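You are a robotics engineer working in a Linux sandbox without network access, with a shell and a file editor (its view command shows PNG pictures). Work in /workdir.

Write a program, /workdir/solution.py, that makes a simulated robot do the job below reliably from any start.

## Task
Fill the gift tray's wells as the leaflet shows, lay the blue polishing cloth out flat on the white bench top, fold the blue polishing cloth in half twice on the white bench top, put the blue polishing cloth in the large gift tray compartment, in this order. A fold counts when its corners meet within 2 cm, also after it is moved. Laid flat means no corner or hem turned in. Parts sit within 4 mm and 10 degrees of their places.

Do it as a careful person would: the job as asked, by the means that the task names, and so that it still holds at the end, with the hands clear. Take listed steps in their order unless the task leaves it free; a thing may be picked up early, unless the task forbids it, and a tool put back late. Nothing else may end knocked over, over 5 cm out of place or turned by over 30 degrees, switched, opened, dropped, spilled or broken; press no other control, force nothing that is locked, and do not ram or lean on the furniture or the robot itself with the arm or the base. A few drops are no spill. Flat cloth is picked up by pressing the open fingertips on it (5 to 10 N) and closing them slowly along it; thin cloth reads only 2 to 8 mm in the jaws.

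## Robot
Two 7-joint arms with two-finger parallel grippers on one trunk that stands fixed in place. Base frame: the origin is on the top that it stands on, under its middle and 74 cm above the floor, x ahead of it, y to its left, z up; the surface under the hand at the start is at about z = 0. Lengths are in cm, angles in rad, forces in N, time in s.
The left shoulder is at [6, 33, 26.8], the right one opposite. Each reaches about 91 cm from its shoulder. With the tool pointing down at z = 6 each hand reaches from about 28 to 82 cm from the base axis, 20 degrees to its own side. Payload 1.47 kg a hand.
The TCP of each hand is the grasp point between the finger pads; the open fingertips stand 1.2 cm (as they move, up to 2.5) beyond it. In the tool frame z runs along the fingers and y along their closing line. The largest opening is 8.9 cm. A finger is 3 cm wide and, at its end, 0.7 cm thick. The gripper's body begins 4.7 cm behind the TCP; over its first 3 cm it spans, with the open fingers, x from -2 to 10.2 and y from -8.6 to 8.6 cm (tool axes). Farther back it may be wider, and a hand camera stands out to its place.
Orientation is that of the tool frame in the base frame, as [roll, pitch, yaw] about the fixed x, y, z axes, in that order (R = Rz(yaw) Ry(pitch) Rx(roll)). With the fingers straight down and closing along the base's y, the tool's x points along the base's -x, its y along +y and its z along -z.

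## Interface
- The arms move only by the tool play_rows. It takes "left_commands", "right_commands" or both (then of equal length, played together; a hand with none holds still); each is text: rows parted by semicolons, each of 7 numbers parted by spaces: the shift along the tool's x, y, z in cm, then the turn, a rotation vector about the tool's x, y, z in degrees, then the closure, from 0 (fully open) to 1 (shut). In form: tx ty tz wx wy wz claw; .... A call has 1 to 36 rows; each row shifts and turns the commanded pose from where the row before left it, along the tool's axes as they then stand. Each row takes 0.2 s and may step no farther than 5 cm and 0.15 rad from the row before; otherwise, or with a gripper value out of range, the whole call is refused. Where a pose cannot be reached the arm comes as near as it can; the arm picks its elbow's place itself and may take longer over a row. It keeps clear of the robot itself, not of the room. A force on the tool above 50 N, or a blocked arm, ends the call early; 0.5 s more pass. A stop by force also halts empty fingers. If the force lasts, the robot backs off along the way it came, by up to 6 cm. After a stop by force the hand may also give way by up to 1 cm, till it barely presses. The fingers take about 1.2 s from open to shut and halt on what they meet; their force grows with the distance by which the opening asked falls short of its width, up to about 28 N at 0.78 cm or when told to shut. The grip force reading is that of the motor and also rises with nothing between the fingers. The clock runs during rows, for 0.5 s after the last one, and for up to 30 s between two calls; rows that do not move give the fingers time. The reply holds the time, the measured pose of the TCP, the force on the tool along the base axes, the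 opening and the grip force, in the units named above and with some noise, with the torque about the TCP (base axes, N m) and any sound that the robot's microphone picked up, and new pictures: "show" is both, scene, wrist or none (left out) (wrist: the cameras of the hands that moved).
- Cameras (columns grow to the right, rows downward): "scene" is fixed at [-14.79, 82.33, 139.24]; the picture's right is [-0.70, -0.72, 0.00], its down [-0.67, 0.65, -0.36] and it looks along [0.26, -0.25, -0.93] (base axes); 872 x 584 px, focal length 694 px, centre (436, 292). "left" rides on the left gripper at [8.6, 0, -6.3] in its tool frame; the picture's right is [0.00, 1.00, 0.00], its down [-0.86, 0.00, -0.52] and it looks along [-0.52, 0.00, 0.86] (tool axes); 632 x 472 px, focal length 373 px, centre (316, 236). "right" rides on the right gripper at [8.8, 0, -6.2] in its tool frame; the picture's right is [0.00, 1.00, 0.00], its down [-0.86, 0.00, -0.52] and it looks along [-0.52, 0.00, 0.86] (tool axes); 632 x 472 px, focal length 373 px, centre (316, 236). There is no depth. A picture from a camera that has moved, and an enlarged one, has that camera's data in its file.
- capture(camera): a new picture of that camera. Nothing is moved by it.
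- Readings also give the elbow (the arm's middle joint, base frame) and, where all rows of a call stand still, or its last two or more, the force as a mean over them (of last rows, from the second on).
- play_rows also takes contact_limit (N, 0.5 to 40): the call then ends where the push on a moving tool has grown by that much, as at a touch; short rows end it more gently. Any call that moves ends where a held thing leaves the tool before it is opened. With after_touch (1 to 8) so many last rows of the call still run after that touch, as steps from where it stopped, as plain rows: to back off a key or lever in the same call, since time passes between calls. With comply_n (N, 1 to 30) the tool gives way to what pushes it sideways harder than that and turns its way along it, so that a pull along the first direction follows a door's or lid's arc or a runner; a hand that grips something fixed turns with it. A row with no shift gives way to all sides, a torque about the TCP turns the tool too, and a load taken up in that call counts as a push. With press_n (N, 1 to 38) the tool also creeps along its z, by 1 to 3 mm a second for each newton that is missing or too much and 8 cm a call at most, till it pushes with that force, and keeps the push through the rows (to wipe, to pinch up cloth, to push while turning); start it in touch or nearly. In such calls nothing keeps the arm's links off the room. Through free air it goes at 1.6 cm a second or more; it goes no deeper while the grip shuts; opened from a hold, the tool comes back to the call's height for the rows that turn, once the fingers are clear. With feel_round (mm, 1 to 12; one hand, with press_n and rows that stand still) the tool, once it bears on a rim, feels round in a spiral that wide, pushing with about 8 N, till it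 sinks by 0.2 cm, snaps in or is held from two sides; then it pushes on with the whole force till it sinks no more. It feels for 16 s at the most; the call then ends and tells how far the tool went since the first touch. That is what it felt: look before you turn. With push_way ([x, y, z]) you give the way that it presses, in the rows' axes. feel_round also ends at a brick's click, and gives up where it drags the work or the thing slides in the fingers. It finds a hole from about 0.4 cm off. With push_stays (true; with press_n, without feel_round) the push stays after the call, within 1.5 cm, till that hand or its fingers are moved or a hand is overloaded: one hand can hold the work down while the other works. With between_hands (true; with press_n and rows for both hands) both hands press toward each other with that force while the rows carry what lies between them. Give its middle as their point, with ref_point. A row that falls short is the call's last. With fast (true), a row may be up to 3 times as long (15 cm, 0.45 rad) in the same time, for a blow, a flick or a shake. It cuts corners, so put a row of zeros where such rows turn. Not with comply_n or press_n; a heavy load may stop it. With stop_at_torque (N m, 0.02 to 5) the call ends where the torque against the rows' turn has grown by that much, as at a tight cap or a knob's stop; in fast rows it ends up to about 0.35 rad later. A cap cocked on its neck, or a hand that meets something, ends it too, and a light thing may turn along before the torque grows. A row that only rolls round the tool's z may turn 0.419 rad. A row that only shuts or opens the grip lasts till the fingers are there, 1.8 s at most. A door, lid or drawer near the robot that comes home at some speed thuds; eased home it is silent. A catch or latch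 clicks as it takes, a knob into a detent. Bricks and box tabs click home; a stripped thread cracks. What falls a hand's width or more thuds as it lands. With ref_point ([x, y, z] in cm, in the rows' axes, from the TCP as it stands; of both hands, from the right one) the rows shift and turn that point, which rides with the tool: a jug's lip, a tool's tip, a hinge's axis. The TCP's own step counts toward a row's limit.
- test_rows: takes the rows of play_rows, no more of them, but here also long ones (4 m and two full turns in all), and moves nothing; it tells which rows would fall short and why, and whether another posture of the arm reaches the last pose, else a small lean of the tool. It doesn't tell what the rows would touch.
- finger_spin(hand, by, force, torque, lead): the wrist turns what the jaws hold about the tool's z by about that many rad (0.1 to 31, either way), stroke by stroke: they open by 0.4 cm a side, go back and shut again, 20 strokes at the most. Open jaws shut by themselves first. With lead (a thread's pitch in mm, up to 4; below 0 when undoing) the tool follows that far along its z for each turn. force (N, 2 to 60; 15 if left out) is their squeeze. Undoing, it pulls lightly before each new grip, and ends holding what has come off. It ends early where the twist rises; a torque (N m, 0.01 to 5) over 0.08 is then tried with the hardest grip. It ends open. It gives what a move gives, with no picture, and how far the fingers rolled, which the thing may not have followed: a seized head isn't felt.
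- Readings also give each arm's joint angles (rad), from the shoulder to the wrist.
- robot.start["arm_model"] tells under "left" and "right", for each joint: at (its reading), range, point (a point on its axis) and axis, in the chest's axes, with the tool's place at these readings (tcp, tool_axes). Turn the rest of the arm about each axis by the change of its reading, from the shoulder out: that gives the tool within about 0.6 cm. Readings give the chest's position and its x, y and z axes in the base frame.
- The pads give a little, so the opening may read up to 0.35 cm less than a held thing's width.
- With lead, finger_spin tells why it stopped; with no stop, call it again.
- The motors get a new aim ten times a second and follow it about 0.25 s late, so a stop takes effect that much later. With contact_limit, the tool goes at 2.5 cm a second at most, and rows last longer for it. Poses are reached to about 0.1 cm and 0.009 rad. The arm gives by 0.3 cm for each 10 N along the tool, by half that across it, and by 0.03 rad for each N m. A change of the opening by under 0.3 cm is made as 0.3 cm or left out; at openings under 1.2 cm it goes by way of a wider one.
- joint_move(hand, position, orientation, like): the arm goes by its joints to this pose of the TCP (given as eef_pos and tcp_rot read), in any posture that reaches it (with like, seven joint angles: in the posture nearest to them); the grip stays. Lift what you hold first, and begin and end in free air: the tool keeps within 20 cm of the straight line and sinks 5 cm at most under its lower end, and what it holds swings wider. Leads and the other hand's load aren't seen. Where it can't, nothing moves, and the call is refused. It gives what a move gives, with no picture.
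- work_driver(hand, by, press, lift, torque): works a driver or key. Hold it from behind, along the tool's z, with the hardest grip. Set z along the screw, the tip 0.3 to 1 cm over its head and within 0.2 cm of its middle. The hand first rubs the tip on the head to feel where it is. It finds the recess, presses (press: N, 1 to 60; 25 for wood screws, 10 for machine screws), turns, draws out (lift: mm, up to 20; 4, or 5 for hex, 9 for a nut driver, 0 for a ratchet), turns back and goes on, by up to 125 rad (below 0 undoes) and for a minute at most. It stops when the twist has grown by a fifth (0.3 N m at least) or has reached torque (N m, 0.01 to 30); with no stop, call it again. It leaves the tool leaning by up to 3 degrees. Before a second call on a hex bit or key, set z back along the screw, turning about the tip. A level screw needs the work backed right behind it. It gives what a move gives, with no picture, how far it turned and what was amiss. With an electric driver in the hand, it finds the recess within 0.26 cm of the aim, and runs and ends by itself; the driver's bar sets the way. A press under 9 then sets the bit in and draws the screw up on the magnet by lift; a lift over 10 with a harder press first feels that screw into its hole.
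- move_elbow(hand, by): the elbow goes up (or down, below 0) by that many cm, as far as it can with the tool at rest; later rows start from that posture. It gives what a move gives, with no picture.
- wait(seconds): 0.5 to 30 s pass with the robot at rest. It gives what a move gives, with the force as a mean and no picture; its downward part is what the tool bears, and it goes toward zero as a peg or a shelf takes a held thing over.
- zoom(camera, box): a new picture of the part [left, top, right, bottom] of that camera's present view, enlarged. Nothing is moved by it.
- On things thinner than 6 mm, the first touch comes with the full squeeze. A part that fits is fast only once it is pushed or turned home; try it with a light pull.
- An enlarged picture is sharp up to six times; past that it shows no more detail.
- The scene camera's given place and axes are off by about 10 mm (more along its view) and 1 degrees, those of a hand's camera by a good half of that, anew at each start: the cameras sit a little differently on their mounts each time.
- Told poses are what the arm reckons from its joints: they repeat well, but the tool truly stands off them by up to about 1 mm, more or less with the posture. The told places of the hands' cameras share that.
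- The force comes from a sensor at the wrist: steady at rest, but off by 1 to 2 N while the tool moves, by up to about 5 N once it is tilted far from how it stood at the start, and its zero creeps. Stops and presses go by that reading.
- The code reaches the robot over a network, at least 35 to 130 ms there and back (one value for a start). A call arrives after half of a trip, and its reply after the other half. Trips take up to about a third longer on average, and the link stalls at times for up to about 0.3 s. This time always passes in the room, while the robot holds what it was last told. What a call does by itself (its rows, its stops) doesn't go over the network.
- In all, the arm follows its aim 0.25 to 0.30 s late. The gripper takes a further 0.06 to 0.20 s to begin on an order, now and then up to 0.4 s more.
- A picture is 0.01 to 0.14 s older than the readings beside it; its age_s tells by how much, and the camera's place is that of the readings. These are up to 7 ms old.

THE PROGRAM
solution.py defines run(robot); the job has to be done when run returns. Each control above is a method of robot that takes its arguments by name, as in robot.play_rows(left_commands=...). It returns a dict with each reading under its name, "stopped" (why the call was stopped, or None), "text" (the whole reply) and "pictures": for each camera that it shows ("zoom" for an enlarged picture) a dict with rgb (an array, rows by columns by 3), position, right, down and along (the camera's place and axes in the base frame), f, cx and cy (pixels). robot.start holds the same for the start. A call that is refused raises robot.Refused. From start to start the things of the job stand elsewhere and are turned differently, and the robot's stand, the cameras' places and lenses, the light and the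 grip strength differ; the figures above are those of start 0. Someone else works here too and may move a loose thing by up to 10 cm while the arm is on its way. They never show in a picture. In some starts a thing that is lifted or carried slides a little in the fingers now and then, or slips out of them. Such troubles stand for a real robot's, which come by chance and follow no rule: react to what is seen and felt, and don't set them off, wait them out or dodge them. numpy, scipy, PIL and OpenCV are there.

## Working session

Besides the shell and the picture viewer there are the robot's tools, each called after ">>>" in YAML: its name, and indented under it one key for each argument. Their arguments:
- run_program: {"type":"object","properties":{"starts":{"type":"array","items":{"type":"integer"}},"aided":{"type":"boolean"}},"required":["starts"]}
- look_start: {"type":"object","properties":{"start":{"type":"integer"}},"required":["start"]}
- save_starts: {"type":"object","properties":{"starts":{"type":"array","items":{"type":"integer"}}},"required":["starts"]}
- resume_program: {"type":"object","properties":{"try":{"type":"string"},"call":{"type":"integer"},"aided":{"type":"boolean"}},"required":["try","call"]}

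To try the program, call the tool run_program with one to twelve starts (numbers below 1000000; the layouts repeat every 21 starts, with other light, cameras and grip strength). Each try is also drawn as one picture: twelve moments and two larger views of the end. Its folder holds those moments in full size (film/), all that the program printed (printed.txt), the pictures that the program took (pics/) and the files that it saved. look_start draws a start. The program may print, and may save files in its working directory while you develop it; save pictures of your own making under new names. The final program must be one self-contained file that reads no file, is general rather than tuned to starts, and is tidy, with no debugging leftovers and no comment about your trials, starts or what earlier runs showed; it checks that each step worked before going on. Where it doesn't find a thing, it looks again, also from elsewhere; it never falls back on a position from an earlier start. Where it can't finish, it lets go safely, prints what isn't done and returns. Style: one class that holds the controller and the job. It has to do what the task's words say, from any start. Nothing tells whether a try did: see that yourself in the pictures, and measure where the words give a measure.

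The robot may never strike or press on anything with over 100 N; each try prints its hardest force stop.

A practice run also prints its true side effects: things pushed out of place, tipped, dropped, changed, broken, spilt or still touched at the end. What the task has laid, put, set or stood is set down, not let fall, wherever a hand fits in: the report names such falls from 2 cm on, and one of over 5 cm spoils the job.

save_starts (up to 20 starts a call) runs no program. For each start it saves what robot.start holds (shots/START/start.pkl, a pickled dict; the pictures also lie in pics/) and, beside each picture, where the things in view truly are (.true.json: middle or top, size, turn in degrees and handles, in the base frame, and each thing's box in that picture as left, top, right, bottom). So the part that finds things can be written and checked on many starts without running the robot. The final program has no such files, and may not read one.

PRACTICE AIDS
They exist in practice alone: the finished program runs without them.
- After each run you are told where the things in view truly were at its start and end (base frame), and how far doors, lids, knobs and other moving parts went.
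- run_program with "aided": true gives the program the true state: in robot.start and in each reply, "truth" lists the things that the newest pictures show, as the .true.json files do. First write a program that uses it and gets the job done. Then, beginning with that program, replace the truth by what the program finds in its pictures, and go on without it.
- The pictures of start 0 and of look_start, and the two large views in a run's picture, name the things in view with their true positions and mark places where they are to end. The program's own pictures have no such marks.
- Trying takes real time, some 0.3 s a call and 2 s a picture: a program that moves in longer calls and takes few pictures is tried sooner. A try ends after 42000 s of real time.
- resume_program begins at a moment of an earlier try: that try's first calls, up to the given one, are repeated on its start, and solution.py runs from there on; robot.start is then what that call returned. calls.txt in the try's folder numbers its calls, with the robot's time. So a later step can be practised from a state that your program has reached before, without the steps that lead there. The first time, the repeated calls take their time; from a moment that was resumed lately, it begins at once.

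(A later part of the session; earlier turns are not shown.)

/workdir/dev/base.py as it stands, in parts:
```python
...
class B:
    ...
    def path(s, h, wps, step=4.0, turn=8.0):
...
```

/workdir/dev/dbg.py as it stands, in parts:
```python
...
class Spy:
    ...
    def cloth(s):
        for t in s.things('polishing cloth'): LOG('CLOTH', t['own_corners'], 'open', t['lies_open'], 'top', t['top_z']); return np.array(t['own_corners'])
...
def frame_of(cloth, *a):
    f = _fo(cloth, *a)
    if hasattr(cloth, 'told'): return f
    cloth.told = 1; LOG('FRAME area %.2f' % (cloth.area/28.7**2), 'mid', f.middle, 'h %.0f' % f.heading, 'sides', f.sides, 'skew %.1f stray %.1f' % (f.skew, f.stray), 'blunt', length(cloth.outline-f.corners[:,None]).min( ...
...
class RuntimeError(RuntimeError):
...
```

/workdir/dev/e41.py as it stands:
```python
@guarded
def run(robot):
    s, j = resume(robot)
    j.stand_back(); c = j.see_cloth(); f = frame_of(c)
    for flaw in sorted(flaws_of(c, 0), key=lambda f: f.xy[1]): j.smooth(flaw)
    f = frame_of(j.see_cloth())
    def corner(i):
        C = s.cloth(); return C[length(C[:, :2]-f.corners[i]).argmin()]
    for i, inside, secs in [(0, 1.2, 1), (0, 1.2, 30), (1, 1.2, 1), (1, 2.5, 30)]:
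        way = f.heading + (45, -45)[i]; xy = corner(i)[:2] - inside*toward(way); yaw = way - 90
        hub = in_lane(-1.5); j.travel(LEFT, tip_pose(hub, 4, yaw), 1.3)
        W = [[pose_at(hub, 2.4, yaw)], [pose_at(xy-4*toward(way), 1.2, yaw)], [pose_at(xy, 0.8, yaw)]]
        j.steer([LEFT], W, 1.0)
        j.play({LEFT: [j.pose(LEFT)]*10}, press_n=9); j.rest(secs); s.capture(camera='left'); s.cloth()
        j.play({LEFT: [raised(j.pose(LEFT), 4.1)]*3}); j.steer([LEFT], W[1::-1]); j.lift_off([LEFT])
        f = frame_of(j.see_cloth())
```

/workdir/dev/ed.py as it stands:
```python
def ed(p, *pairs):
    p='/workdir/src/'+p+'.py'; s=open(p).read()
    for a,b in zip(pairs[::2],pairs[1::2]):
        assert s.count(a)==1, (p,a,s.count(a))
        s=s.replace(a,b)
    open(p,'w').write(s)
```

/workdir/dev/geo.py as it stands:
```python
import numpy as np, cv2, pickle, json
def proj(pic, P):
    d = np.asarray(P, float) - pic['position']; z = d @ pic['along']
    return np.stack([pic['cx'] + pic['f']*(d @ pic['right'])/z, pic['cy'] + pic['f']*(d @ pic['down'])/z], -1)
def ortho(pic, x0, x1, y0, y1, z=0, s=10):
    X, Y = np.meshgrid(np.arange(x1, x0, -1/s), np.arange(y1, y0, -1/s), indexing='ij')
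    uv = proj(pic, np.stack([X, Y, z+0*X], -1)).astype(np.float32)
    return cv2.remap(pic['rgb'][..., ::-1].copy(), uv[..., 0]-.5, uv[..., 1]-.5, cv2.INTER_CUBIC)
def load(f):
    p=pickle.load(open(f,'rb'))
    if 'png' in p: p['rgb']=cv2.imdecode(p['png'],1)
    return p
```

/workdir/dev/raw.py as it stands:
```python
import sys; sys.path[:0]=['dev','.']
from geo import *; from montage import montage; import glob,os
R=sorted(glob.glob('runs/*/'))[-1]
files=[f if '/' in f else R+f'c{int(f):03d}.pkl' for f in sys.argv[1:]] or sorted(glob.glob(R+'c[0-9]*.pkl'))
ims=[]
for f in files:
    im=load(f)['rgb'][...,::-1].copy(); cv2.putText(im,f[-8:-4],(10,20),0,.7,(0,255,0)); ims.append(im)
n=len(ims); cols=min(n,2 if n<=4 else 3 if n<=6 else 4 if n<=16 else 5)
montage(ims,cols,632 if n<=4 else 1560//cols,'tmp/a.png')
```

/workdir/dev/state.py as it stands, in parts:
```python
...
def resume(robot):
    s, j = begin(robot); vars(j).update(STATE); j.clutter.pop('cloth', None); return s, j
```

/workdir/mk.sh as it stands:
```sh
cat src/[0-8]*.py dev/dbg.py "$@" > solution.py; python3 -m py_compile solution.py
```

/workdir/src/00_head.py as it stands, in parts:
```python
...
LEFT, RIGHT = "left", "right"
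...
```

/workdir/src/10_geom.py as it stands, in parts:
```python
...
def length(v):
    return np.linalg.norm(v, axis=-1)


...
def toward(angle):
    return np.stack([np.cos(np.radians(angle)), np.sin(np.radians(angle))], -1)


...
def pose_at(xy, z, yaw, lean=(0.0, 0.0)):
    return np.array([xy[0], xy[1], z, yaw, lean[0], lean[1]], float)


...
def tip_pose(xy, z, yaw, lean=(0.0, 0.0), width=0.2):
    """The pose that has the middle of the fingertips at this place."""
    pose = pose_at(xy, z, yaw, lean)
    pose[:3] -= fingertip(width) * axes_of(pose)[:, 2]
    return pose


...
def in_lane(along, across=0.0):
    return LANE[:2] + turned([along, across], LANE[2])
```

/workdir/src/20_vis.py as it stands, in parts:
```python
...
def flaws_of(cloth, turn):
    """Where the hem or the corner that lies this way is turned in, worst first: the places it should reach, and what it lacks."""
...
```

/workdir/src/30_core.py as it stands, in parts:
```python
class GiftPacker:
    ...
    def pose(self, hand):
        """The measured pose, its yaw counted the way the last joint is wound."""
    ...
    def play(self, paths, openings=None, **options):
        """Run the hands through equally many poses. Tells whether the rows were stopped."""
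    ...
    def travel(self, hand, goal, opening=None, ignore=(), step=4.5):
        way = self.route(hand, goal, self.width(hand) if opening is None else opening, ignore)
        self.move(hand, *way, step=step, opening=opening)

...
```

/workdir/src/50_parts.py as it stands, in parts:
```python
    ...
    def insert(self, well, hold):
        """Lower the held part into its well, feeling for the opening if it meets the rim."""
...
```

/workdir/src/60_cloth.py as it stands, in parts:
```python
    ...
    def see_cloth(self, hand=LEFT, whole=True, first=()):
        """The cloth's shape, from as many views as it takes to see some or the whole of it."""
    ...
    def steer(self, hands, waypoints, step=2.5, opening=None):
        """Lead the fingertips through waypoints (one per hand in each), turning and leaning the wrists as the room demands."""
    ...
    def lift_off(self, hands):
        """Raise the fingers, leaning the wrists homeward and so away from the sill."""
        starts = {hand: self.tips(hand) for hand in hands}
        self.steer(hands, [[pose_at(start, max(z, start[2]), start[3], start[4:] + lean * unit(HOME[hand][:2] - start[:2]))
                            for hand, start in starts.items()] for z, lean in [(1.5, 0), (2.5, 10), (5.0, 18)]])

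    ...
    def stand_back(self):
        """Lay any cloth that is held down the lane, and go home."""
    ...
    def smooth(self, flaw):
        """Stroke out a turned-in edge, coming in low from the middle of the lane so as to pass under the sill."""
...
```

```bash
cd /workdir && sed -n '/^def cloth_cells/,$p' src/20_vis.py && cat src/40_look.py && cat dev/dbg.py
```

```text
def cloth_cells(view):
    """Cell by cell of the bench: 1 where the view shows blue, -1 where it shows none, else 0."""
    return top_view(view, np.sign(view.blue - 0.15) * view.clear, [30.0, 42.0], 54, 0.3, 0.12)


def shape_of(mask, places):
    """A patch of cloth as it lies: its outline, its area and points all over it."""
    contour = max(cv2.findContours(mask, cv2.RETR_EXTERNAL, cv2.CHAIN_APPROX_NONE)[0], key=len)
    outline, points = under(places, contour[:, 0]), places[mask > 0]
    return SimpleNamespace(outline=outline, points=points, middle=points.mean(0), area=area(outline))


def tip_of(cloth, reach):
    """The outline's point of greatest reach, and the heading from there into the cloth."""
    xy = cloth.outline[reach.argmax()]
    return SimpleNamespace(xy=xy, inward=heading(cloth.points[length(cloth.points - xy) < 5.0].mean(0) - xy))


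def corners_of(cloth, about=LANE[2]):
    """The cloth's four outermost tips: far left, far right, near right, near left."""
    turn = about + wrap(cv2.minAreaRect(np.float32(cloth.outline))[2] - about, 90)
    return [tip_of(cloth, cloth.outline @ toward(turn + angle)) for angle in (45, -45, -135, 135)]


def frame_of(cloth, about=LANE[2]):
    """The quadrilateral along the cloth's four sides, and how far the outline strays from it."""
    tips, lines = np.array([tip.xy for tip in corners_of(cloth, about)]), []
    for a, b in zip(tips, np.roll(tips, -1, 0)):
        side = cloth.outline[length(cloth.outline - np.linspace(a, b, 25)[3:-3, None]).argmin(1)]
        dx, dy, x, y = cv2.fitLine(np.float32(side), cv2.DIST_L1, 0, 0.01, 0.01).ravel()
        lines.append([dy, -dx, dx * y - dy * x])
    meetings = np.cross(lines, np.roll(lines, 1, 0))
    corners = meetings[:, :2] / (meetings[:, 2:] + 1e-9)
    gaps = length(cloth.outline - np.vstack([corners, resampled(corners, 200)])[:, None])
    return SimpleNamespace(corners=corners, middle=corners.mean(0), sides=length(corners - np.roll(corners, -1, 0)),
                           heading=heading([1, 1, -1, -1] @ corners), skew=np.ptp(length(corners[:2] - corners[2:])),
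                           stray=max(gaps.min(0).max(), gaps.min(1).max()))


def flaws_of(cloth, turn):
    """Where the hem or the corner that lies this way is turned in, worst first: the places it should reach, and what it lacks."""
    frame, flaws = frame_of(cloth), []
    way = frame.heading + turn
    if turn % 90:
        corner = frame.corners[np.argmax(frame.corners @ toward(way))]
        lack = length(cloth.outline - corner).min()
        flaws.append((lack, corner - lack * toward(way)))
    else:
        along, across = turned(cloth.outline, -way).T
        _, low, high, _ = np.sort(frame.corners @ toward(way + 90))
        for station in np.linspace(low + 2.2, high - 2.2, 5):
            ends = along[np.argsort(abs(across - station))[:16]]
            flaws.append((CLOTH_SIDE - np.ptp(ends), turned([ends.max(), station], way)))
    return [SimpleNamespace(xy=edge + min(lack, 6.6 - lack) * toward(way), inward=way + 180, lack=lack)
            for lack, edge in sorted(flaws, key=lambda flaw: -flaw[0]) if lack > 0.7]

    # ------------------------------------------------------------------ seeing

    def view_of(self, hand, picture):
        """A picture's camera, its colour contrasts and the pixels that the fingers leave clear."""
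        image = cv2.GaussianBlur(picture["rgb"].astype(np.float32), (0, 0), 0.8)
        grey = image.min(2)
        white = self.white.setdefault(hand, np.median(image[grey > np.percentile(grey, 60)], 0))
        r, g, b = (image * white.mean() / white).transpose(2, 0, 1)
        view = SimpleNamespace(
            origin=np.array(picture["position"]), axes=np.array([picture[key] for key in ("right", "down", "along")]).T,
            focal=picture["f"], centre=np.array([picture["cx"], picture["cy"]]), mount=self.mount[hand],
            red=contrast(r, g), yellow=contrast(g, b), blue=contrast(b, r), light=g / np.percentile(grey, 85))
        pose, half, tip = self.pose(hand), self.width(hand) / 2, fingertip(self.width(hand))
        fingers = np.zeros(grey.shape, np.uint8)
        for side in (-1, 1):
            box = [[x, side * (half + y), tip - z] for x in (-1.7, 1.7) for y, z in [(-0.3, -0.3), (1.2, -0.3), (-0.3, 7), (3.5, 6)]]
            corners = to_pixels(view, pose[:3] + box @ axes_of(pose).T)
            cv2.fillConvexPoly(fingers, cv2.convexHull(corners.astype(np.int32)), 1)
        view.clear = fingers == 0
        return view

    def look(self, hand):
        self.rest()
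        return self.view_of(hand, self.robot.capture(camera=hand)["pictures"][hand])

    def calibrate(self, views):
        """Find how the left camera sits on its mount, and the tray, from the wells seen from all sides."""
        sightings = well_sightings(views, self.tray, WELLS)
        if len({id(view) for view, _, _ in sightings}) < 4:
            return False
        fit = robust_fit(lambda x: np.r_[well_errors(sightings, x[:3], x[3:]), 0.05 * x[3:]], np.r_[self.tray, np.zeros(7)])
        if np.percentile(abs(fit.fun), 80) > 0.1:
            return False
        self.tray, self.mount[LEFT][:] = fit.x[:3], fit.x[3:]
        return True

    def track_tray(self, view, well):
        """Set the tray's place right by an empty well. Tells whether that was seen about where it should be."""
        sightings = well_sightings([view], self.tray, [well])
        if not sightings:
            return False
        fit = robust_fit(lambda xy: well_errors(sightings, np.r_[xy, self.tray[2]]), self.tray[:2])
        if np.percentile(abs(fit.fun), 80) > 0.1 or length(fit.x - self.tray[:2]) > 1.5:
            return False
        self.tray[:2] = fit.x
        return True

    def floor_at(self, xy):
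        """The height that a part at this place stands on."""
        local = turned(xy - self.tray[:2], -self.tray[2])
        return TRAY_FLOOR if (abs(local) < TRAY_HALF).all() else 0.0

    def parts_in(self, view, kinds=PARTS, floor=None):
        """The upright parts that a view shows, on the bench or the tray unless their floor is given."""
        found = []
        for kind in kinds:
            shape = PARTS[kind]
            for pixels in outlines(view, *part_colour(view, kind), convex=kind != "phial"):
                flat = to_level(view, pixels, 2.2 + (floor or 0.0))
                xy = flat.mean(0)
                sight = np.linspace([*xy, 2.2 + (floor or 0.0)], view.origin, 30)
                on_bench = xy[0] > FRONT_EDGE_X and self.room_distance(sight).min() > 0.3
                if not (on_bench and 0.12 < area(flat) / shape.width ** 2 < 2.0 and stands_out(view, kind, pixels)):
                    continue
                z = self.floor_at(xy) if floor is None else floor
                fit = robust_fit(lambda place: part_errors(view, shape, pixels, place, z), xy)
                error = np.percentile(abs(fit.fun), 75)
                if error < 0.13 + 0.001 * length(sight[0] - view.origin):
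                    turn = brooch_heading(view, fit.x, z) if kind == "brooch" else None
                    found.append(SimpleNamespace(kind=kind, xy=fit.x, floor=z, turn=turn))
        return found

    def take_stock(self, view):
        """Note the parts in view as seated or loose. Gives the loose ones."""
        fresh = []
        for part in self.parts_in(view, {well.kind for index, well in enumerate(WELLS) if index not in self.filled}):
            seats = {index for index, well in enumerate(WELLS)
                     if well.kind == part.kind and length(self.on_tray(well.xy) - part.xy) < 0.45}
            self.filled |= seats
            if not seats:
                fresh.append(part)
        # A glint of gold on a larger part can pass for a thimble.
        larger = [part for part in fresh + self.loose if part.kind != "thimble"]
        fresh = [part for part in fresh if part.kind != "thimble" or all(length(part.xy - other.xy) > 2.4 for other in larger)]
        self.loose = fresh + [old for old in self.loose if all(length(old.xy - new.xy) > 2.0 for new in fresh)]
        return fresh


import pickle as _pk, time as _tm, sys as _sys, traceback as _tb
np.set_printoptions(precision=2, suppress=True, linewidth=200)
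_log = open('log.txt', 'w')
def LOG(*a): print(*a, file=_log, flush=True)
class Spy:
    def __init__(s, robot):
        s.r = robot; s.start = robot.start; s.Refused = robot.Refused; s.n = 0; s.st = dict(robot.start); s.truth = robot.start.get('truth'); s.t0 = _tm.time(); s.job = None
    def __getattr__(s, name):
        f = getattr(s.r, name)
        def call(**k):
            who = '>'.join(x.name for x in _tb.extract_stack()[-7:-1] if x.name not in ('g', 'play', 'follow', 'run', '<module>', 'main', '_run_module_as_main', '_run_code', '<lambda>', '<listcomp>'))
            r = f(**k); s.n += 1
            s.truth = r.get('truth', s.truth)
            if name in ('capture', 'zoom'):
                pic = list(r['pictures'].values())[0]
                _pk.dump({**{a: b for a, b in pic.items() if a != 'rgb'}, 'cam': k['camera'], 'truth': s.truth, 'who': who, 'job': {a: b for a, b in vars(s.job).items() if a not in ('robot', 'now')} if s.job else None,
                          'png': cv2.imencode('.png', pic['rgb'])[1], 'st': {a: b for a, b in s.st.items() if a not in ('pictures', 'truth')}}, open(f'c{s.n:03d}.pkl', 'wb'))
                LOG(f'#{s.n} cap {k["camera"]} {who}')
                if 'see_cloth' in who: s.cloth()
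            else:
                s.st.update(r)
                hands = [h for h in ('left', 'right') if h+'_commands' in k or k.get('hand') == h]
                for h in hands:
                    LOG(f"#{s.n} [{_tm.time()-s.t0:.0f}s t={s.st['t']:.0f}] {who} {h[0]} {pose_of(s.st[h+'_eef_pos'], Rotation.from_euler('xyz', s.st[h+'_tcp_rot']).as_matrix())} z={s.st[h+'_eef_pos'][2]} F={np.array(s.st[h+'_contact_force'])} M={np.array(s.st[h+'_moment'])*100} w={s.st[h+"_width"]},g={s.st[h+'_grip_force']} q3,7={s.st[h+'_joint angles'][2]:.1f},{s.st[h+'_joint angles'][6]:.1f}")
                for h in hands if s.job else []:
                    a = sweep(h, s.st[h+'_joint angles'], [pose_of(s.st[h+'_eef_pos'], Rotation.from_euler('xyz', s.st[h+'_tcp_rot']).as_matrix())], 1, [])
                    d = (box_distance(a.centres, *SILL)-a.radii).min()
                    if d < 0.35: LOG('    !! NEAR SILL %.2f' % d, h, who[-30:])
                for l in r['text'].split('\n'):
                    if not l.startswith(('t:', 'left_', 'right_', 'chest', 'head pan', 'stops so', 'hardest', 'truth')) and ('joints allow' not in l or 'out of reach' in l) and 'push on the' not in l and 'as much as was asked' not in l: LOG('    !!', l.replace("out of reach, approached as far as the arm can", "OOR")[:250])
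            return r
        return call
    def things(s, name): return [t for t in s.truth or [] if name in t['name']]
    def cloth(s):
        for t in s.things('polishing cloth'): LOG('CLOTH', t['own_corners'], 'open', t['lies_open'], 'top', t['top_z']); return np.array(t['own_corners'])
def begin(robot):
    spy = Spy(robot); j = GiftPacker(spy); spy.job = j
    for h in SHOULDER:
        if robot.start[h+'_grip_force'] > 5: j.opening[h] = 0.0
    j.clutter['shirt'] = [(20, -8, 11, 11)]
    return spy, j
def trace(*names):
    def wrapm(name):
        f = getattr(GiftPacker, name)
        def g(*a, **k):
            r = f(*a, **k)
            def fmt(v):
                if isinstance(v, SimpleNamespace): return '{'+' '.join(f'{a}={fmt(b)}' for a, b in vars(v).items() if np.size(b) < 13)+'}'
                if isinstance(v, (list, tuple)): return '['+' '.join(map(fmt, v))+']'
                return f'{v:.2f}' if isinstance(v, (float, np.floating)) else str(v).replace('\n', '')
            LOG('   =', name, fmt(r), a[0].tray if name in ('track_tray', 'calibrate') else '')
            return r
        setattr(GiftPacker, name, g)
    for n in names: wrapm(n)
def guarded(f):
    def run(robot):
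        try: f(robot)
        except Exception as e: LOG('FAIL', _tb.format_exc()); print('FAIL', repr(e))
    return run
def snap(*names):
    def wrapm(name):
        f = getattr(GiftPacker, name)
        def g(j, hands, *a, **k):
            r = f(j, hands, *a, **k)
            for h in hands: j.robot.capture(camera=h)
            return r
        setattr(GiftPacker, name, g)
    for n in names: wrapm(n)
def watch(*names):
    play = GiftPacker.play
    def g(j, paths, *a, **k):
        r = play(j, paths, *a, **k); st = [x.name for x in _tb.extract_stack()]
        if any(all(p in st for p in n.split('>')) for n in names) and 'travel' not in st and 'touch_down' not in st:
            for h in paths: j.robot.capture(camera=h)
            j.robot.cloth()
        return r
    g.__code__ = g.__code__.replace(co_name='g'); GiftPacker.play = g
_fo = frame_of
def frame_of(cloth, *a):
    f = _fo(cloth, *a)
    if hasattr(cloth, 'told'): return f
    cloth.told = 1; LOG('FRAME area %.2f' % (cloth.area/28.7**2), 'mid', f.middle, 'h %.0f' % f.heading, 'sides', f.sides, 'skew %.1f stray %.1f' % (f.skew, f.stray), 'blunt', length(cloth.outline-f.corners[:,None]).min(1)); return f
class suppress:
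    def __init__(s, *e): s.e = e
    def __enter__(s): pass
    def __exit__(s, t, e, tb):
        if t and issubclass(t, s.e): return True
def short(j, f):
    C = j.robot.cloth(); out = []
    for c in f.corners:
        i = length(C[:,:2]-c).argmin(); out.append('c%d %.1f z%.1f' % (i, (c-C[i,:2]) @ unit(c-f.middle), C[i,2]))
    LOG('SHORT', ' | '.join(out))
class RuntimeError(RuntimeError):
    def __init__(s, *a): super().__init__(*a); LOG('    !! RAISE', *a, '>'.join(x.name for x in _tb.extract_stack()[-6:-1] if x.name != 'g'))
_sm = GiftPacker.smooth
def _smooth(j, flaw): LOG('SMOOTH %d %.1f' % (round(wrap(flaw.inward+180-LANE[2])/45)*45, flaw.lack)); _sm(j, flaw)
GiftPacker.smooth = _smooth
```

```bash
cd /workdir && cat src/50_parts.py && grep -h "RAISE" runs/08*/log.txt runs/08*/*/log.txt 2>/dev/null | sed 's/^ *!! RAISE //' | cut -c1-170 | sort | uniq -c | sort -rn | head -20; cat l.sh
```

```text
    # ------------------------------------------------------------------ filling the wells

    def look_from(self, hand, poses, opening=OPEN):
        """Views from those of the poses that are free."""
        for pose in poses:
            if self.margin({hand: [pose, pose]}) > 0.5:
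                self.travel(hand, pose, opening)
                yield self.look(hand)

    def best_way(self, hand, ways, width, ignore=(), costs=0.0, least=-0.3):
        """Of several ways, one that has room and needs little turning of the wrist."""
        margins = np.array([self.margin({hand: way}, width, ignore) for way in ways])
        turns = np.array([abs(way[0][3] - self.pose(hand)[3]) + 10 * length(way[0][4:]) for way in ways])
        best = np.argmax(np.minimum(margins, 1.2) - turns / 800 - costs - 99 * (margins < least))
        if margins[best] < least:
            raise RuntimeError(f"no room for the {hand} hand")
        return ways[best]

    def survey(self, nudge=(0.0, 0.0), opening=OPEN):
        """Look over the bench, and find the leaflet, the tray and the cloth."""
        poses = [shifted(np.array(pose, float), nudge) for pose in SURVEY_POSES]
        views = list(self.look_from(LEFT, poses, opening))
        leaflet, tray = find_leaflet(views), find_tray(views)
        self.leaflet = self.leaflet if leaflet is None else leaflet
        if tray is not None and (self.tray is None or length((tray - self.tray) * [1, 1, 0.2]) > 1.5):
            self.tray = tray
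        self.clutter["cloth"] = max((heap_cylinders(view, view.blue > 0.15, 6.5) for view in views), key=len)
        return views

    def find_bearings(self):
        """Learn where everything stands, and how the left camera sits."""
        self.go_home(RIGHT)
        view = self.look(RIGHT)
        self.clutter["laundry"] = heap_cylinders(view, view.yellow > 0.2, 12.0)
        for nudge in NUDGES:
            views = self.survey(nudge)
            if self.tray is None or self.leaflet is None:
                continue
            wells = self.on_tray([9.6, 0.0])
            sides = [pose_at(wells + 1.5 * toward(yaw), z, yaw) for yaw, z in [(0, 10), (-90, 13), (-250, 13), (-180, 10)]]
            views += self.look_from(LEFT, sides)
            if self.calibrate(views):
                for view in views:
                    self.take_stock(view)
                return
        raise RuntimeError("the tray and its leaflet weren't found")

    def seek(self, kind):
        """A loose part of this kind; where none is known, look for it anew, from other places each time."""
        for nudge in [None, *NUDGES]:
            if nudge is not None:
                views = self.survey(nudge)
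                self.loose = []
                for view in views:
                    self.take_stock(view)
            for part in self.loose:
                if part.kind == kind:
                    return part
        raise RuntimeError(f"no upright {kind} was found")

    def yaws_for(self, xy, turn):
        """The yaws at which the left hand can take a round part, or a square one with this heading."""
        yaws = np.arange(0, 360, 15) if turn is None else turn + np.arange(0, 360, 90)
        return [self.unwound(LEFT, pose_at(xy, 0, yaw))[3] for yaw in yaws]

    def way_onto(self, part, opening):
        """From where the camera sees the part well, down to the grasp; askew only where there is no other room."""
        shape = PARTS[part.kind]

        def way(yaw, beyond, lean, last):
            return [tip_pose(part.xy + ahead * toward(yaw), part.floor + GRASP_HEIGHT + up, yaw, np.multiply(share, lean), shape.width)
                    for ahead, up, share in [(beyond, CARRY_LIFT, 1), (0, CARRY_LIFT, 1), (0, 1.5, max(last, 0.7)), (0, 0, last)]]

        yaws, outward = self.yaws_for(part.xy, part.turn), unit(part.xy - SHOULDER[LEFT][:2])
        square = [way(yaw, beyond, lean, 0) for yaw in yaws
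                  for beyond, lean in [(2, (0, 0)), (0, (0, -8)), (0, (-12, 5)), (0, (-25, 5))]]
        if part.turn is not None:
            yaws = yaws + self.yaws_for(part.xy, part.turn - 18) + self.yaws_for(part.xy, part.turn + 18)
        askew = [way(yaw, 0, lean, 0.7) for yaw in yaws for lean in (16 * outward, -16 * outward)]
        costs = np.repeat([0.0, 1.1], [len(square), len(askew)])
        return self.best_way(LEFT, square + askew, opening, ["tray"] * (part.floor > 0), costs)

    def held_place(self, view, hold):
        """How far ahead of the fingers' middle the held part is, by its near edge; None if that isn't seen."""
        pose, shape, capped = self.pose(LEFT), PARTS[hold.kind], hold.kind == "phial"
        z, radius = (shape.rest if capped else shape.profile)[0]
        ahead = np.arange(-1.0, 1.0, 0.01)
        strip = pose[:2] + turned(np.dstack(np.meshgrid(ahead - radius, np.linspace(-0.2, 0.2, 9))), pose[3])
        colour, level = part_colour(view, hold.kind)
        shade = sample(view, np.clip(colour / level, 0.5, 1.2), at_height(strip, pose[2] - hold.drop + z)).mean(0)
        rise = np.convolve(np.gradient(shade), np.bartlett(21), "same") * (-1 if capped else 1)
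        first = np.argmax(rise > 0.6 * rise.max())
        return ahead[rise[:first + 25].argmax()] if rise.max() > 0.15 else None

    def approach(self, kind, opening):
        """Go above a part of this kind and see it from there. Gives the part and the way down, if it is still there."""
        known = self.seek(kind)
        self.loose = [part for part in self.loose if part is not known]
        way = np.array(self.way_onto(known, opening))
        self.travel(LEFT, way[0], opening)
        for part in self.take_stock(self.look(LEFT)):
            turn = wrap(part.turn - known.turn, 90) if part.kind == kind == "brooch" else 0.0
            if part.kind == kind and length(part.xy - known.xy) < 0.6 and abs(turn) < 6:
                return part, way[1:] + pose_at(part.xy - known.xy, 0, turn)
        return None, None

    def pick_up(self, kind):
        """Grip a part of this kind and lift it. Gives how it is held, or None if that didn't work."""
        width = PARTS[kind].width
        part, way = self.approach(kind, width + 1.5)
        if part is None:
            return None
        self.move(LEFT, way[0])
        if not self.play({LEFT: self.steps(way, 0.5, 4)}, contact_limit=4):
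            self.move(LEFT, way[-1])
            self.grip(LEFT, width - 0.9, 3)
            view, pose = self.look(LEFT), self.pose(LEFT)
            hold = SimpleNamespace(kind=kind, drop=pose[2] - part.floor, ahead=(part.xy - pose[:2]) @ toward(pose[3]),
                                   turn=None if part.turn is None else pose[3] - wrap(part.turn - self.tray[2], 90))
            hold.seen = self.held_place(view, hold)
            hold.square = (length(pose[4:]) < 2 and self.width(LEFT) < width + 0.1
                           and hold.seen is not None and abs(hold.seen - hold.ahead) < 0.6)
            if self.width(LEFT) > width - 0.5:
                self.loose = [other for other in self.loose if other is not part]
                self.load[LEFT] = [[7, *(width / 2 - 0.5) * toward(angle), hold.drop - 0.5, 0.5] for angle in range(0, 360, 60)]
                if not self.play({LEFT: self.steps(way[::-1], 1.5, 5)}):
                    return hold
        self.load[LEFT] = []
        self.grip(LEFT, width + 1.5)
        self.move(LEFT, way[0], step=1.5)
        return None

    def carry(self, goal):
        """Travel with a part in the left hand. Tells whether it is still there."""
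        width = self.width(LEFT)
        stopped = self.play({LEFT: self.steps([self.pose(LEFT), *self.route(LEFT, goal, width)], 3.0)})
        return not stopped and self.width(LEFT) > width - 0.4

    def lower(self, hand, z, force, step=0.2):
        """Go down to the height z. Tells whether the hand touched something on the way."""
        pose = self.pose(hand)
        return self.play({hand: self.steps([pose, raised(pose, z)], step)}, contact_limit=force)

    def let_go(self, hold):
        self.load[LEFT] = []
        self.grip(LEFT, PARTS[hold.kind].width + 0.5)
        self.move(LEFT, raised(self.pose(LEFT), max(self.pose(LEFT)[2], hold.drop + CARRY_LIFT + 0.5)), step=1.5)

    def set_aside(self, hold):
        """Stand a badly held part in the empty compartment, to take it anew from there."""
        place = self.on_tray(COMPARTMENT + [2.0, 0.0])
        if self.carry(self.unwound(LEFT, pose_at(place, hold.drop + CARRY_LIFT, self.pose(LEFT)[3]))):
            self.lower(LEFT, hold.drop + TRAY_FLOOR - 0.2, 3, 0.3)

    def insert(self, well, hold):
        """Lower the held part into its well, feeling for the opening if it meets the rim."""
        yaw, seat = self.pose(LEFT)[3], hold.drop + TRAY_FLOOR
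        if hold.turn is not None:
            yaw += wrap(self.tray[2] - yaw, 90)
        for miss in [(0, 0), *(0.13 * toward(np.array([0, 180, 60, 240, 120, 300])))]:
            over = pose_at(self.on_tray(well.xy) + turned(np.subtract(miss, [hold.ahead, 0]), yaw), hold.drop + FOAM_TOP + 0.4, yaw)
            self.move(LEFT, raised(over, max(over[2], self.pose(LEFT)[2])), over, step=1.2)
            self.move(LEFT, over)
            self.lower(LEFT, seat - 0.3, 2.5, 0.12)
            if self.pose(LEFT)[2] < seat + 0.6:
                if self.pose(LEFT)[2] > seat + 0.15:
                    self.lower(LEFT, seat - 0.1, 5, 0.1)
                return True
            self.move(LEFT, over)
        self.move(LEFT, raised(over, hold.drop + CARRY_LIFT))
        return False

    def has_slid(self, view, hold):
        place = self.held_place(view, hold)
        return place is None or abs(place - hold.seen) > 0.2

    def deliver(self, well, hold):
        """Carry the held part to its well and seat it, or else set it down safely."""
        for _ in range(3 if hold.square else 0):
            xy = self.on_tray(well.xy)
            yaws = self.yaws_for(xy, None if hold.turn is None else self.tray[2])
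            ways = [[pose_at(xy + ahead * toward(yaw), hold.drop + up, yaw)
                     for ahead, up in [(2.5, CARRY_LIFT), (0, CARRY_LIFT), (0, TRAY_FLOOR)]] for yaw in yaws]
            twists = 0 if hold.turn is None else abs(wrap(np.array(yaws) - hold.turn))
            lookout = self.best_way(LEFT, ways, self.width(LEFT) + 0.6, ["tray"], twists / 300)[0]
            if not self.carry(lookout):
                break
            view = self.look(LEFT)
            if self.track_tray(view, well):
                if not self.has_slid(view, hold) and self.insert(well, hold):
                    self.let_go(hold)
                    self.move(LEFT, raised(lookout, 11.0))
                    return
                break
            self.survey(opening=None)
        if self.width(LEFT) > PARTS[hold.kind].width - 0.6:
            self.set_aside(hold)
        self.let_go(hold)

    def fill_wells(self):
        for index, well in enumerate(WELLS):
            for _ in range(8):
                self.go_home(LEFT)
                hold = self.pick_up(well.kind)
                if hold:
                    self.deliver(well, hold)
                    self.take_stock(self.look(LEFT))
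                if index in self.filled:
                    break
            else:
                raise RuntimeError(f"the {well.kind} couldn't be seated")
      5 stopped in row 3 (left hand): the held thing left the tool; the commanded pose is now the measured one slide_to_edge>slide>lift_off>steer>follow
      5 no room for the right hand take_trailing_corner>bite>touch_down>best_way
      3 the cloth couldn't be laid flat run>run>work>pack_cloth>spread_cloth
      2 stopped in row 4 (left hand): the held thing left the tool; the commanded pose is now the measured one slide_to_edge>slide>lift_off>steer>follow
      2 no room for the left hand draw_out>bite>touch_down>best_way
      1 the cloth slipped out of the fingers spread_cloth>lay_again>lay_by_hem>hang
      1 stopped in row 1 (left hand): the held thing left the tool; the commanded pose is now the measured one smooth_out>_smooth>smooth>move>follow
      1 stopped in row 1 (left hand): the held thing left the tool; the commanded pose is now the measured one run>_smooth>smooth>move>follow
      1 no room to move the cloth <module>>run>run>smooth>steer
      1 no room for the right hand open_out>lay_by_hem>lay_edge>stroke>best_way
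      1 no room for the left hand spread_cloth>smooth_out>_smooth>smooth>best_way
      1 no room for the left hand run>smooth>stroke>best_way
R=runs/${2:-x}; [ -d $R ] || R=$(ls -dr runs/${2:-}*/ | head -1); grep -E "${1:-.}" $R/log.txt | sed -E 's/ z=[^ ]* F=/ F=/; s/M=.* w=/w=/; s/ \[[0-9]+s t=[0-9]+\]//; s/[a-z_>]*>([a-z_]+>[a-z_]+ )/\1/; /^#/s/([0-9]\.[0-9])[0-9]([] ])/\1\2/g; s/,g=.*//' | tr -s ' ' | cut -c1-170
```

```bash
cd /workdir && python3 - <<'E'
import sys; sys.path.insert(0,'dev')
from ed import ed
ed('30_core', '''        """Play paths that should meet nothing, and check that the hands arrived."""
        if self.play(paths, openings):
            raise RuntimeError(self.now["stopped"])
''', '''        """Play paths that should meet nothing, and check that the hands arrived. Cloth may drop off open fingers."""
        while self.play(paths, openings):
            if "left the tool" not in self.now["stopped"] or any(self.load[hand] or self.opening[hand] == 0 for hand in paths):
                raise RuntimeError(self.now["stopped"])
            passed = sum(length(np.array(poses) - self.pose(hand)) for hand, poses in paths.items()).argmin()
            paths = {hand: poses[passed:] for hand, poses in paths.items()}
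''')
E
sh mk.sh dev/state.py dev/e41.py
```

```text
(no output)
```

>>> resume_program:
  try: "081_start29"
  call: 260
  aided: true

```text
start 29: the program ran to its end; ended at 781 s after 98 calls; force stops 0; side effects: none; picture: runs/087_start29/film.png
truly, at the start (base frame, cm): gift tray middle [14.2, 80.5, 1.1], turned -94.0 degrees; napkin ring middle [25.6, 55.0, 1.4], turned -91.0 degrees; thimble middle [38.7, 29.5, 1.4], turned -56.0 degrees; napkin ring middle [37.0, 64.6, 1.4], turned -52.0 degrees; pill pot middle [31.5, 32.2, 1.6], turned -99.0 degrees; polish phial middle [35.2, 48.3, 2.6], turned -126.0 degrees; brooch mount middle [14.2, 96.0, 1.3], turned -99.0 degrees; blue polishing cloth middle [19.5, 44.7, 1.6], its own corners [[13.6, 49.4, 0.1], [9.6, 43.4, 1.0], [29.2, 41.0, 0.1], [22.7, 53.4, 0.1]], 26% lying open; large gift tray compartment top [7.9, 80.9, 0.4], turned -94.0 degrees
truly, at the end (base frame, cm): gift tray middle [14.2, 80.5, 1.1], turned -94.0 degrees; napkin ring middle [21.3, 86.4, 1.9], turned -105.0 degrees; thimble middle [20.8, 79.9, 1.9], turned -70.0 degrees; napkin ring middle [20.3, 73.7, 1.9], turned -67.0 degrees; pill pot middle [27.3, 85.8, 2.1], turned -130.0 degrees; polish phial middle [26.9, 79.4, 3.1], turned -126.0 degrees; brooch mount middle [26.4, 73.1, 1.8], turned -95.0 degrees; blue polishing cloth middle [36.8, 24.7, 0.1], its own corners [[43.3, 4.8, 0.5], [55.1, 30.1, 1.6], [30.4, 44.6, 0.1], [17.6, 18.7, 0.6]], 98% lying open; white bench top top [29.6, 19.2, 0.0], turned -90.0 degrees; large gift tray compartment top [8.0, 80.9, 0.4], turned -94.0 degrees; yellow t-shirt middle [19.9, -7.1, 3.2], its own corners (two of the hem, then the upper outer ends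) [[12.0, -7.5, 0.1], [19.2, -6.7, 0.1], [24.8, -16.9, 0.1], [14.4, 0.6, 0.1]], the middle of its top edge [28.3, -9.3, 0.5], 20% lying open; leaflet middle [51.9, 72.7, 13.3], turned -87.0 degrees
```

```bash
cd /workdir && sh l.sh 'CLOTH|SMOOTH|RAISE|rest|!!' | grep -v 'look>rest' | cut -c1-150; python3 dev/raw.py
```

```text
CLOTH [[38.4, 7.5, 0.8], [50.5, 30.5, 1.3], [29.1, 45.1, 0.1], [16.9, 19.2, 0.6]] open 0.88 top 1.5
SMOOTH 0 2.0
SMOOTH 0 2.5
SMOOTH 0 2.8
SMOOTH 0 3.6
 !! stopped in row 1 (left hand): the held thing left the tool; the commanded pose is now the measured one
SMOOTH 0 2.4
CLOTH [[43.0, 5.1, 1.0], [54.8, 30.0, 1.7], [30.4, 44.6, 0.1], [17.6, 18.7, 0.6]] open 0.98 top 1.7
CLOTH [[43.0, 5.1, 1.0], [54.8, 30.0, 1.7], [30.4, 44.6, 0.1], [17.6, 18.7, 0.6]] open 0.98 top 1.7
CLOTH [[43.0, 5.1, 1.0], [55.7, 30.5, 0.8], [30.4, 44.6, 0.1], [17.6, 18.7, 0.6]] open 0.98 top 1.4
CLOTH [[43.0, 5.1, 1.0], [55.0, 30.1, 1.6], [30.4, 44.6, 0.1], [17.6, 18.7, 0.6]] open 0.98 top 1.6
CLOTH [[43.0, 5.1, 1.0], [55.0, 30.1, 1.6], [30.4, 44.6, 0.1], [17.6, 18.7, 0.6]] open 0.98 top 1.6
CLOTH [[43.0, 5.1, 1.0], [56.2, 30.5, 0.3], [30.4, 44.6, 0.1], [17.6, 18.7, 0.6]] open 0.98 top 1.4
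CLOTH [[43.0, 5.1, 1.0], [55.1, 30.1, 1.6], [30.4, 44.6, 0.1], [17.6, 18.7, 0.6]] open 0.98 top 1.6
CLOTH [[43.0, 5.1, 1.0], [55.1, 30.1, 1.6], [30.4, 44.6, 0.1], [17.6, 18.7, 0.6]] open 0.98 top 1.6
CLOTH [[43.4, 4.9, 0.1], [55.1, 30.1, 1.6], [30.4, 44.6, 0.1], [17.6, 18.7, 0.6]] open 0.99 top 1.6
CLOTH [[43.3, 4.9, 0.7], [55.1, 30.1, 1.6], [30.4, 44.6, 0.1], [17.6, 18.7, 0.6]] open 0.98 top 1.6
CLOTH [[43.3, 4.9, 0.7], [55.1, 30.1, 1.6], [30.4, 44.6, 0.1], [17.6, 18.7, 0.6]] open 0.98 top 1.6
CLOTH [[43.3, 4.7, 0.1], [55.1, 30.1, 1.6], [30.4, 44.6, 0.1], [17.6, 18.7, 0.6]] open 0.99 top 1.6
CLOTH [[43.3, 4.8, 0.5], [55.1, 30.1, 1.6], [30.4, 44.6, 0.1], [17.6, 18.7, 0.6]] open 0.98 top 1.6
```

View /workdir/tmp/a.png

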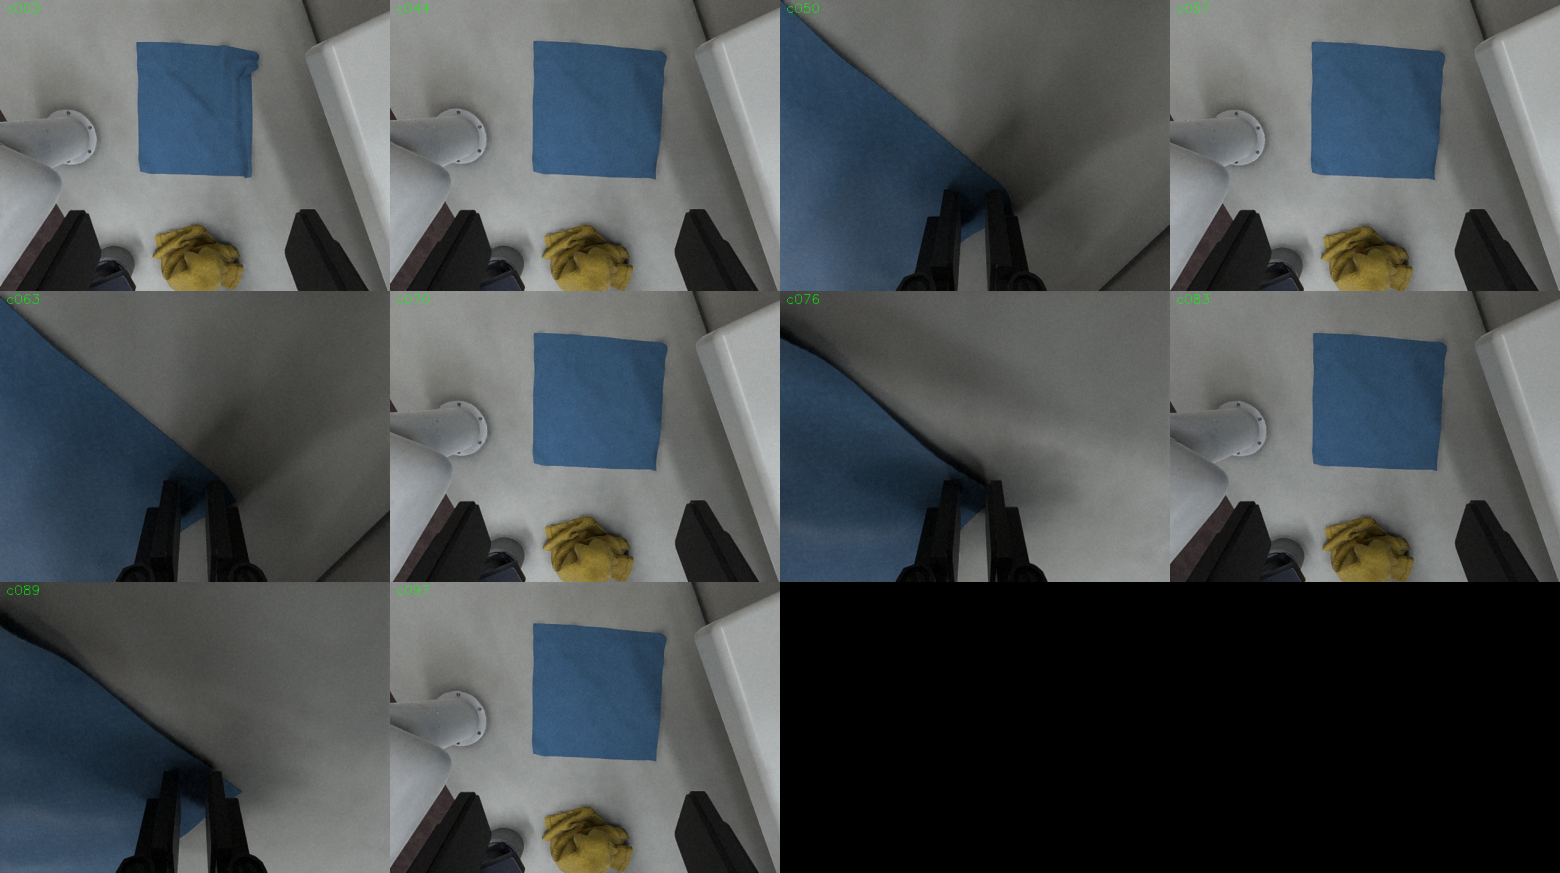

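```bash
cd /workdir && cat > dev/e43.py <<'E'
@guarded
def run(robot):
    s, j = resume(robot)
    j.stand_back(); c = j.see_cloth(); f = frame_of(c)
    for flaw in sorted(flaws_of(c, 0), key=lambda f: f.xy[1]): j.smooth(flaw)
    f = frame_of(j.see_cloth())
    def side():
        j.travel(LEFT, pose_at((50, 44), 9, -100, (-3, 25))); s.capture(camera='left'); s.cloth()
    way = f.heading
    for inside in (2.6, 1.2):
        side()
        yaw = way - 90; out = toward(way)
        spots = np.linspace(f.corners[1], f.corners[0], 15)[1:] - inside*out - 1.0*toward(way+90)
        hub = in_lane(-1.5); j.travel(LEFT, tip_pose(hub, 4, yaw), 1.3)
        W = [[pose_at(hub, 2.4, yaw)], [pose_at(spots[0]-3*out, 1.2, yaw)]]
        j.steer([LEFT], W, 2.0)
        for xy in spots:
            j.play({LEFT: [tip_pose(xy+d*out, z, yaw, width=1.3) for d, z in [(-2.5, 1.6), (-2.5, 0.7), (0, 0.7), (0, 0.7), (0, 0.0), (0, 0), (0, 0)]]})
            j.play({LEFT: [tip_pose(xy+d*out, z, yaw, width=1.3) for d, z in [(0, 1.6), (0, 1.6), (-2.5, 1.6)]]})
        j.steer([LEFT], W[:1]); j.lift_off([LEFT])
        j.see_cloth()
    side()
E
sh mk.sh dev/state.py dev/e43.py
```

```text
(no output)
```

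>>> resume_program:
  try: "081_start29"
  call: 260
  aided: true

```text
start 29: the program ran to its end; ended at 602 s after 44 calls; force stops 0; side effects: none; picture: runs/088_start29/film.png
truly, at the start (base frame, cm): gift tray middle [14.2, 80.5, 1.1], turned -94.0 degrees; napkin ring middle [25.6, 55.0, 1.4], turned -91.0 degrees; thimble middle [38.7, 29.5, 1.4], turned -56.0 degrees; napkin ring middle [37.0, 64.6, 1.4], turned -52.0 degrees; pill pot middle [31.5, 32.2, 1.6], turned -99.0 degrees; polish phial middle [35.2, 48.3, 2.6], turned -126.0 degrees; brooch mount middle [14.2, 96.0, 1.3], turned -99.0 degrees; blue polishing cloth middle [19.5, 44.7, 1.6], its own corners [[13.6, 49.4, 0.1], [9.6, 43.4, 1.0], [29.2, 41.0, 0.1], [22.7, 53.4, 0.1]], 26% lying open; large gift tray compartment top [7.9, 80.9, 0.4], turned -94.0 degrees
truly, at the end (base frame, cm): gift tray middle [14.2, 80.5, 1.1], turned -94.0 degrees; napkin ring middle [21.3, 86.4, 1.9], turned -105.0 degrees; thimble middle [20.8, 79.9, 1.9], turned -70.0 degrees; napkin ring middle [20.3, 73.7, 1.9], turned -67.0 degrees; pill pot middle [27.3, 85.8, 2.1], turned -130.0 degrees; polish phial middle [26.9, 79.4, 3.1], turned -126.0 degrees; brooch mount middle [26.4, 73.1, 1.8], turned -95.0 degrees; blue polishing cloth middle [36.3, 25.1, 0.1], its own corners [[42.6, 5.5, 0.6], [54.8, 30.0, 1.7], [30.4, 45.2, 0.1], [17.1, 19.4, 0.6]], 98% lying open; white bench top top [29.6, 19.2, 0.0], turned -90.0 degrees; large gift tray compartment top [8.0, 80.9, 0.4], turned -94.0 degrees; yellow t-shirt middle [19.9, -7.1, 3.2], its own corners (two of the hem, then the upper outer ends) [[12.0, -7.5, 0.1], [19.2, -6.7, 0.1], [24.8, -16.9, 0.1], [14.4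, 0.6, 0.1]], the middle of its top edge [28.3, -9.3, 0.5], 20% lying open; leaflet middle [51.9, 72.7, 13.3], turned -87.0 degrees
FAIL RuntimeError('no clear way for the left hand')
```

```bash
cd /workdir && sh l.sh 'CLOTH|SMOOTH|RAISE|!!|FAIL' | cut -c1-150; sh l.sh '^#(5|6)[0-9] ' | cut -c1-120; python3 dev/raw.py
```

```text
CLOTH [[38.4, 7.5, 0.8], [50.5, 30.5, 1.3], [29.1, 45.1, 0.1], [16.9, 19.2, 0.6]] open 0.88 top 1.5
SMOOTH 0 2.0
SMOOTH 0 2.5
SMOOTH 0 2.8
SMOOTH 0 3.6
SMOOTH 0 2.4
CLOTH [[42.6, 5.5, 0.6], [54.8, 30.0, 1.7], [30.4, 45.2, 0.1], [17.1, 19.4, 0.6]] open 0.98 top 1.7
 !! RAISE no clear way for the left hand run>run>side>travel>route
FAIL Traceback (most recent call last):
```

View /workdir/tmp/a.png

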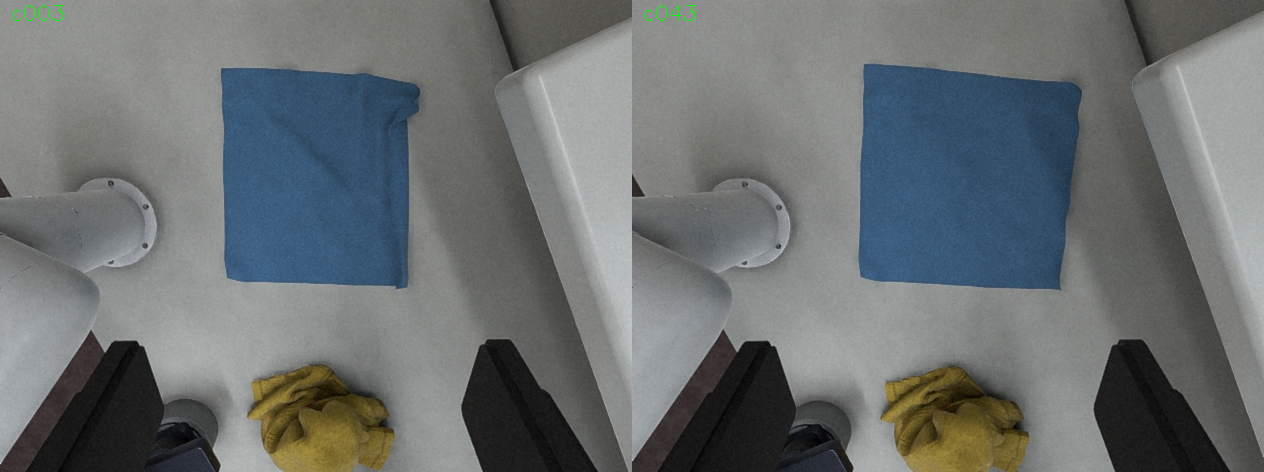

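```bash
cd /workdir && sed -i 's/pose_at((50, 44), 9, -100, (-3, 25))/pose_at((41, 33), 8, -204, (-22, 10))/' dev/e43.py && sh mk.sh dev/state.py dev/e43.py
```

```text
(no output)
```

>>> resume_program:
  try: "081_start29"
  call: 260
  aided: true

```text
start 29: the program ran to its end; ended at 745 s after 125 calls; force stops 0; side effects: none; picture: runs/089_start29/film.png
truly, at the start (base frame, cm): gift tray middle [14.2, 80.5, 1.1], turned -94.0 degrees; napkin ring middle [25.6, 55.0, 1.4], turned -91.0 degrees; thimble middle [38.7, 29.5, 1.4], turned -56.0 degrees; napkin ring middle [37.0, 64.6, 1.4], turned -52.0 degrees; pill pot middle [31.5, 32.2, 1.6], turned -99.0 degrees; polish phial middle [35.2, 48.3, 2.6], turned -126.0 degrees; brooch mount middle [14.2, 96.0, 1.3], turned -99.0 degrees; blue polishing cloth middle [19.5, 44.7, 1.6], its own corners [[13.6, 49.4, 0.1], [9.6, 43.4, 1.0], [29.2, 41.0, 0.1], [22.7, 53.4, 0.1]], 26% lying open; large gift tray compartment top [7.9, 80.9, 0.4], turned -94.0 degrees
truly, at the end (base frame, cm): gift tray middle [14.2, 80.5, 1.1], turned -94.0 degrees; napkin ring middle [21.3, 86.4, 1.9], turned -105.0 degrees; thimble middle [20.8, 79.9, 1.9], turned -70.0 degrees; napkin ring middle [20.3, 73.7, 1.9], turned -67.0 degrees; pill pot middle [27.3, 85.8, 2.1], turned -130.0 degrees; polish phial middle [26.9, 79.4, 3.1], turned -126.0 degrees; brooch mount middle [26.4, 73.1, 1.8], turned -95.0 degrees; blue polishing cloth middle [36.2, 25.1, 0.1], its own corners [[42.8, 5.4, 0.3], [54.9, 30.6, 1.7], [29.7, 45.0, 0.1], [17.1, 18.9, 0.6]], 99% lying open; large gift tray compartment top [8.0, 80.9, 0.4], turned -94.0 degrees; yellow t-shirt middle [19.9, -7.1, 3.2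], its own corners (two of the hem, then the upper outer ends) [[12.0, -7.5, 0.1], [19.2, -6.7, 0.1], [24.8, -16.9, 0.1], [14.4, 0.6, 0.1]], the middle of its top edge [28.3, -9.3, 0.5], 20% lying open; leaflet middle [51.9, 72.7, 13.3], turned -87.0 degrees
```

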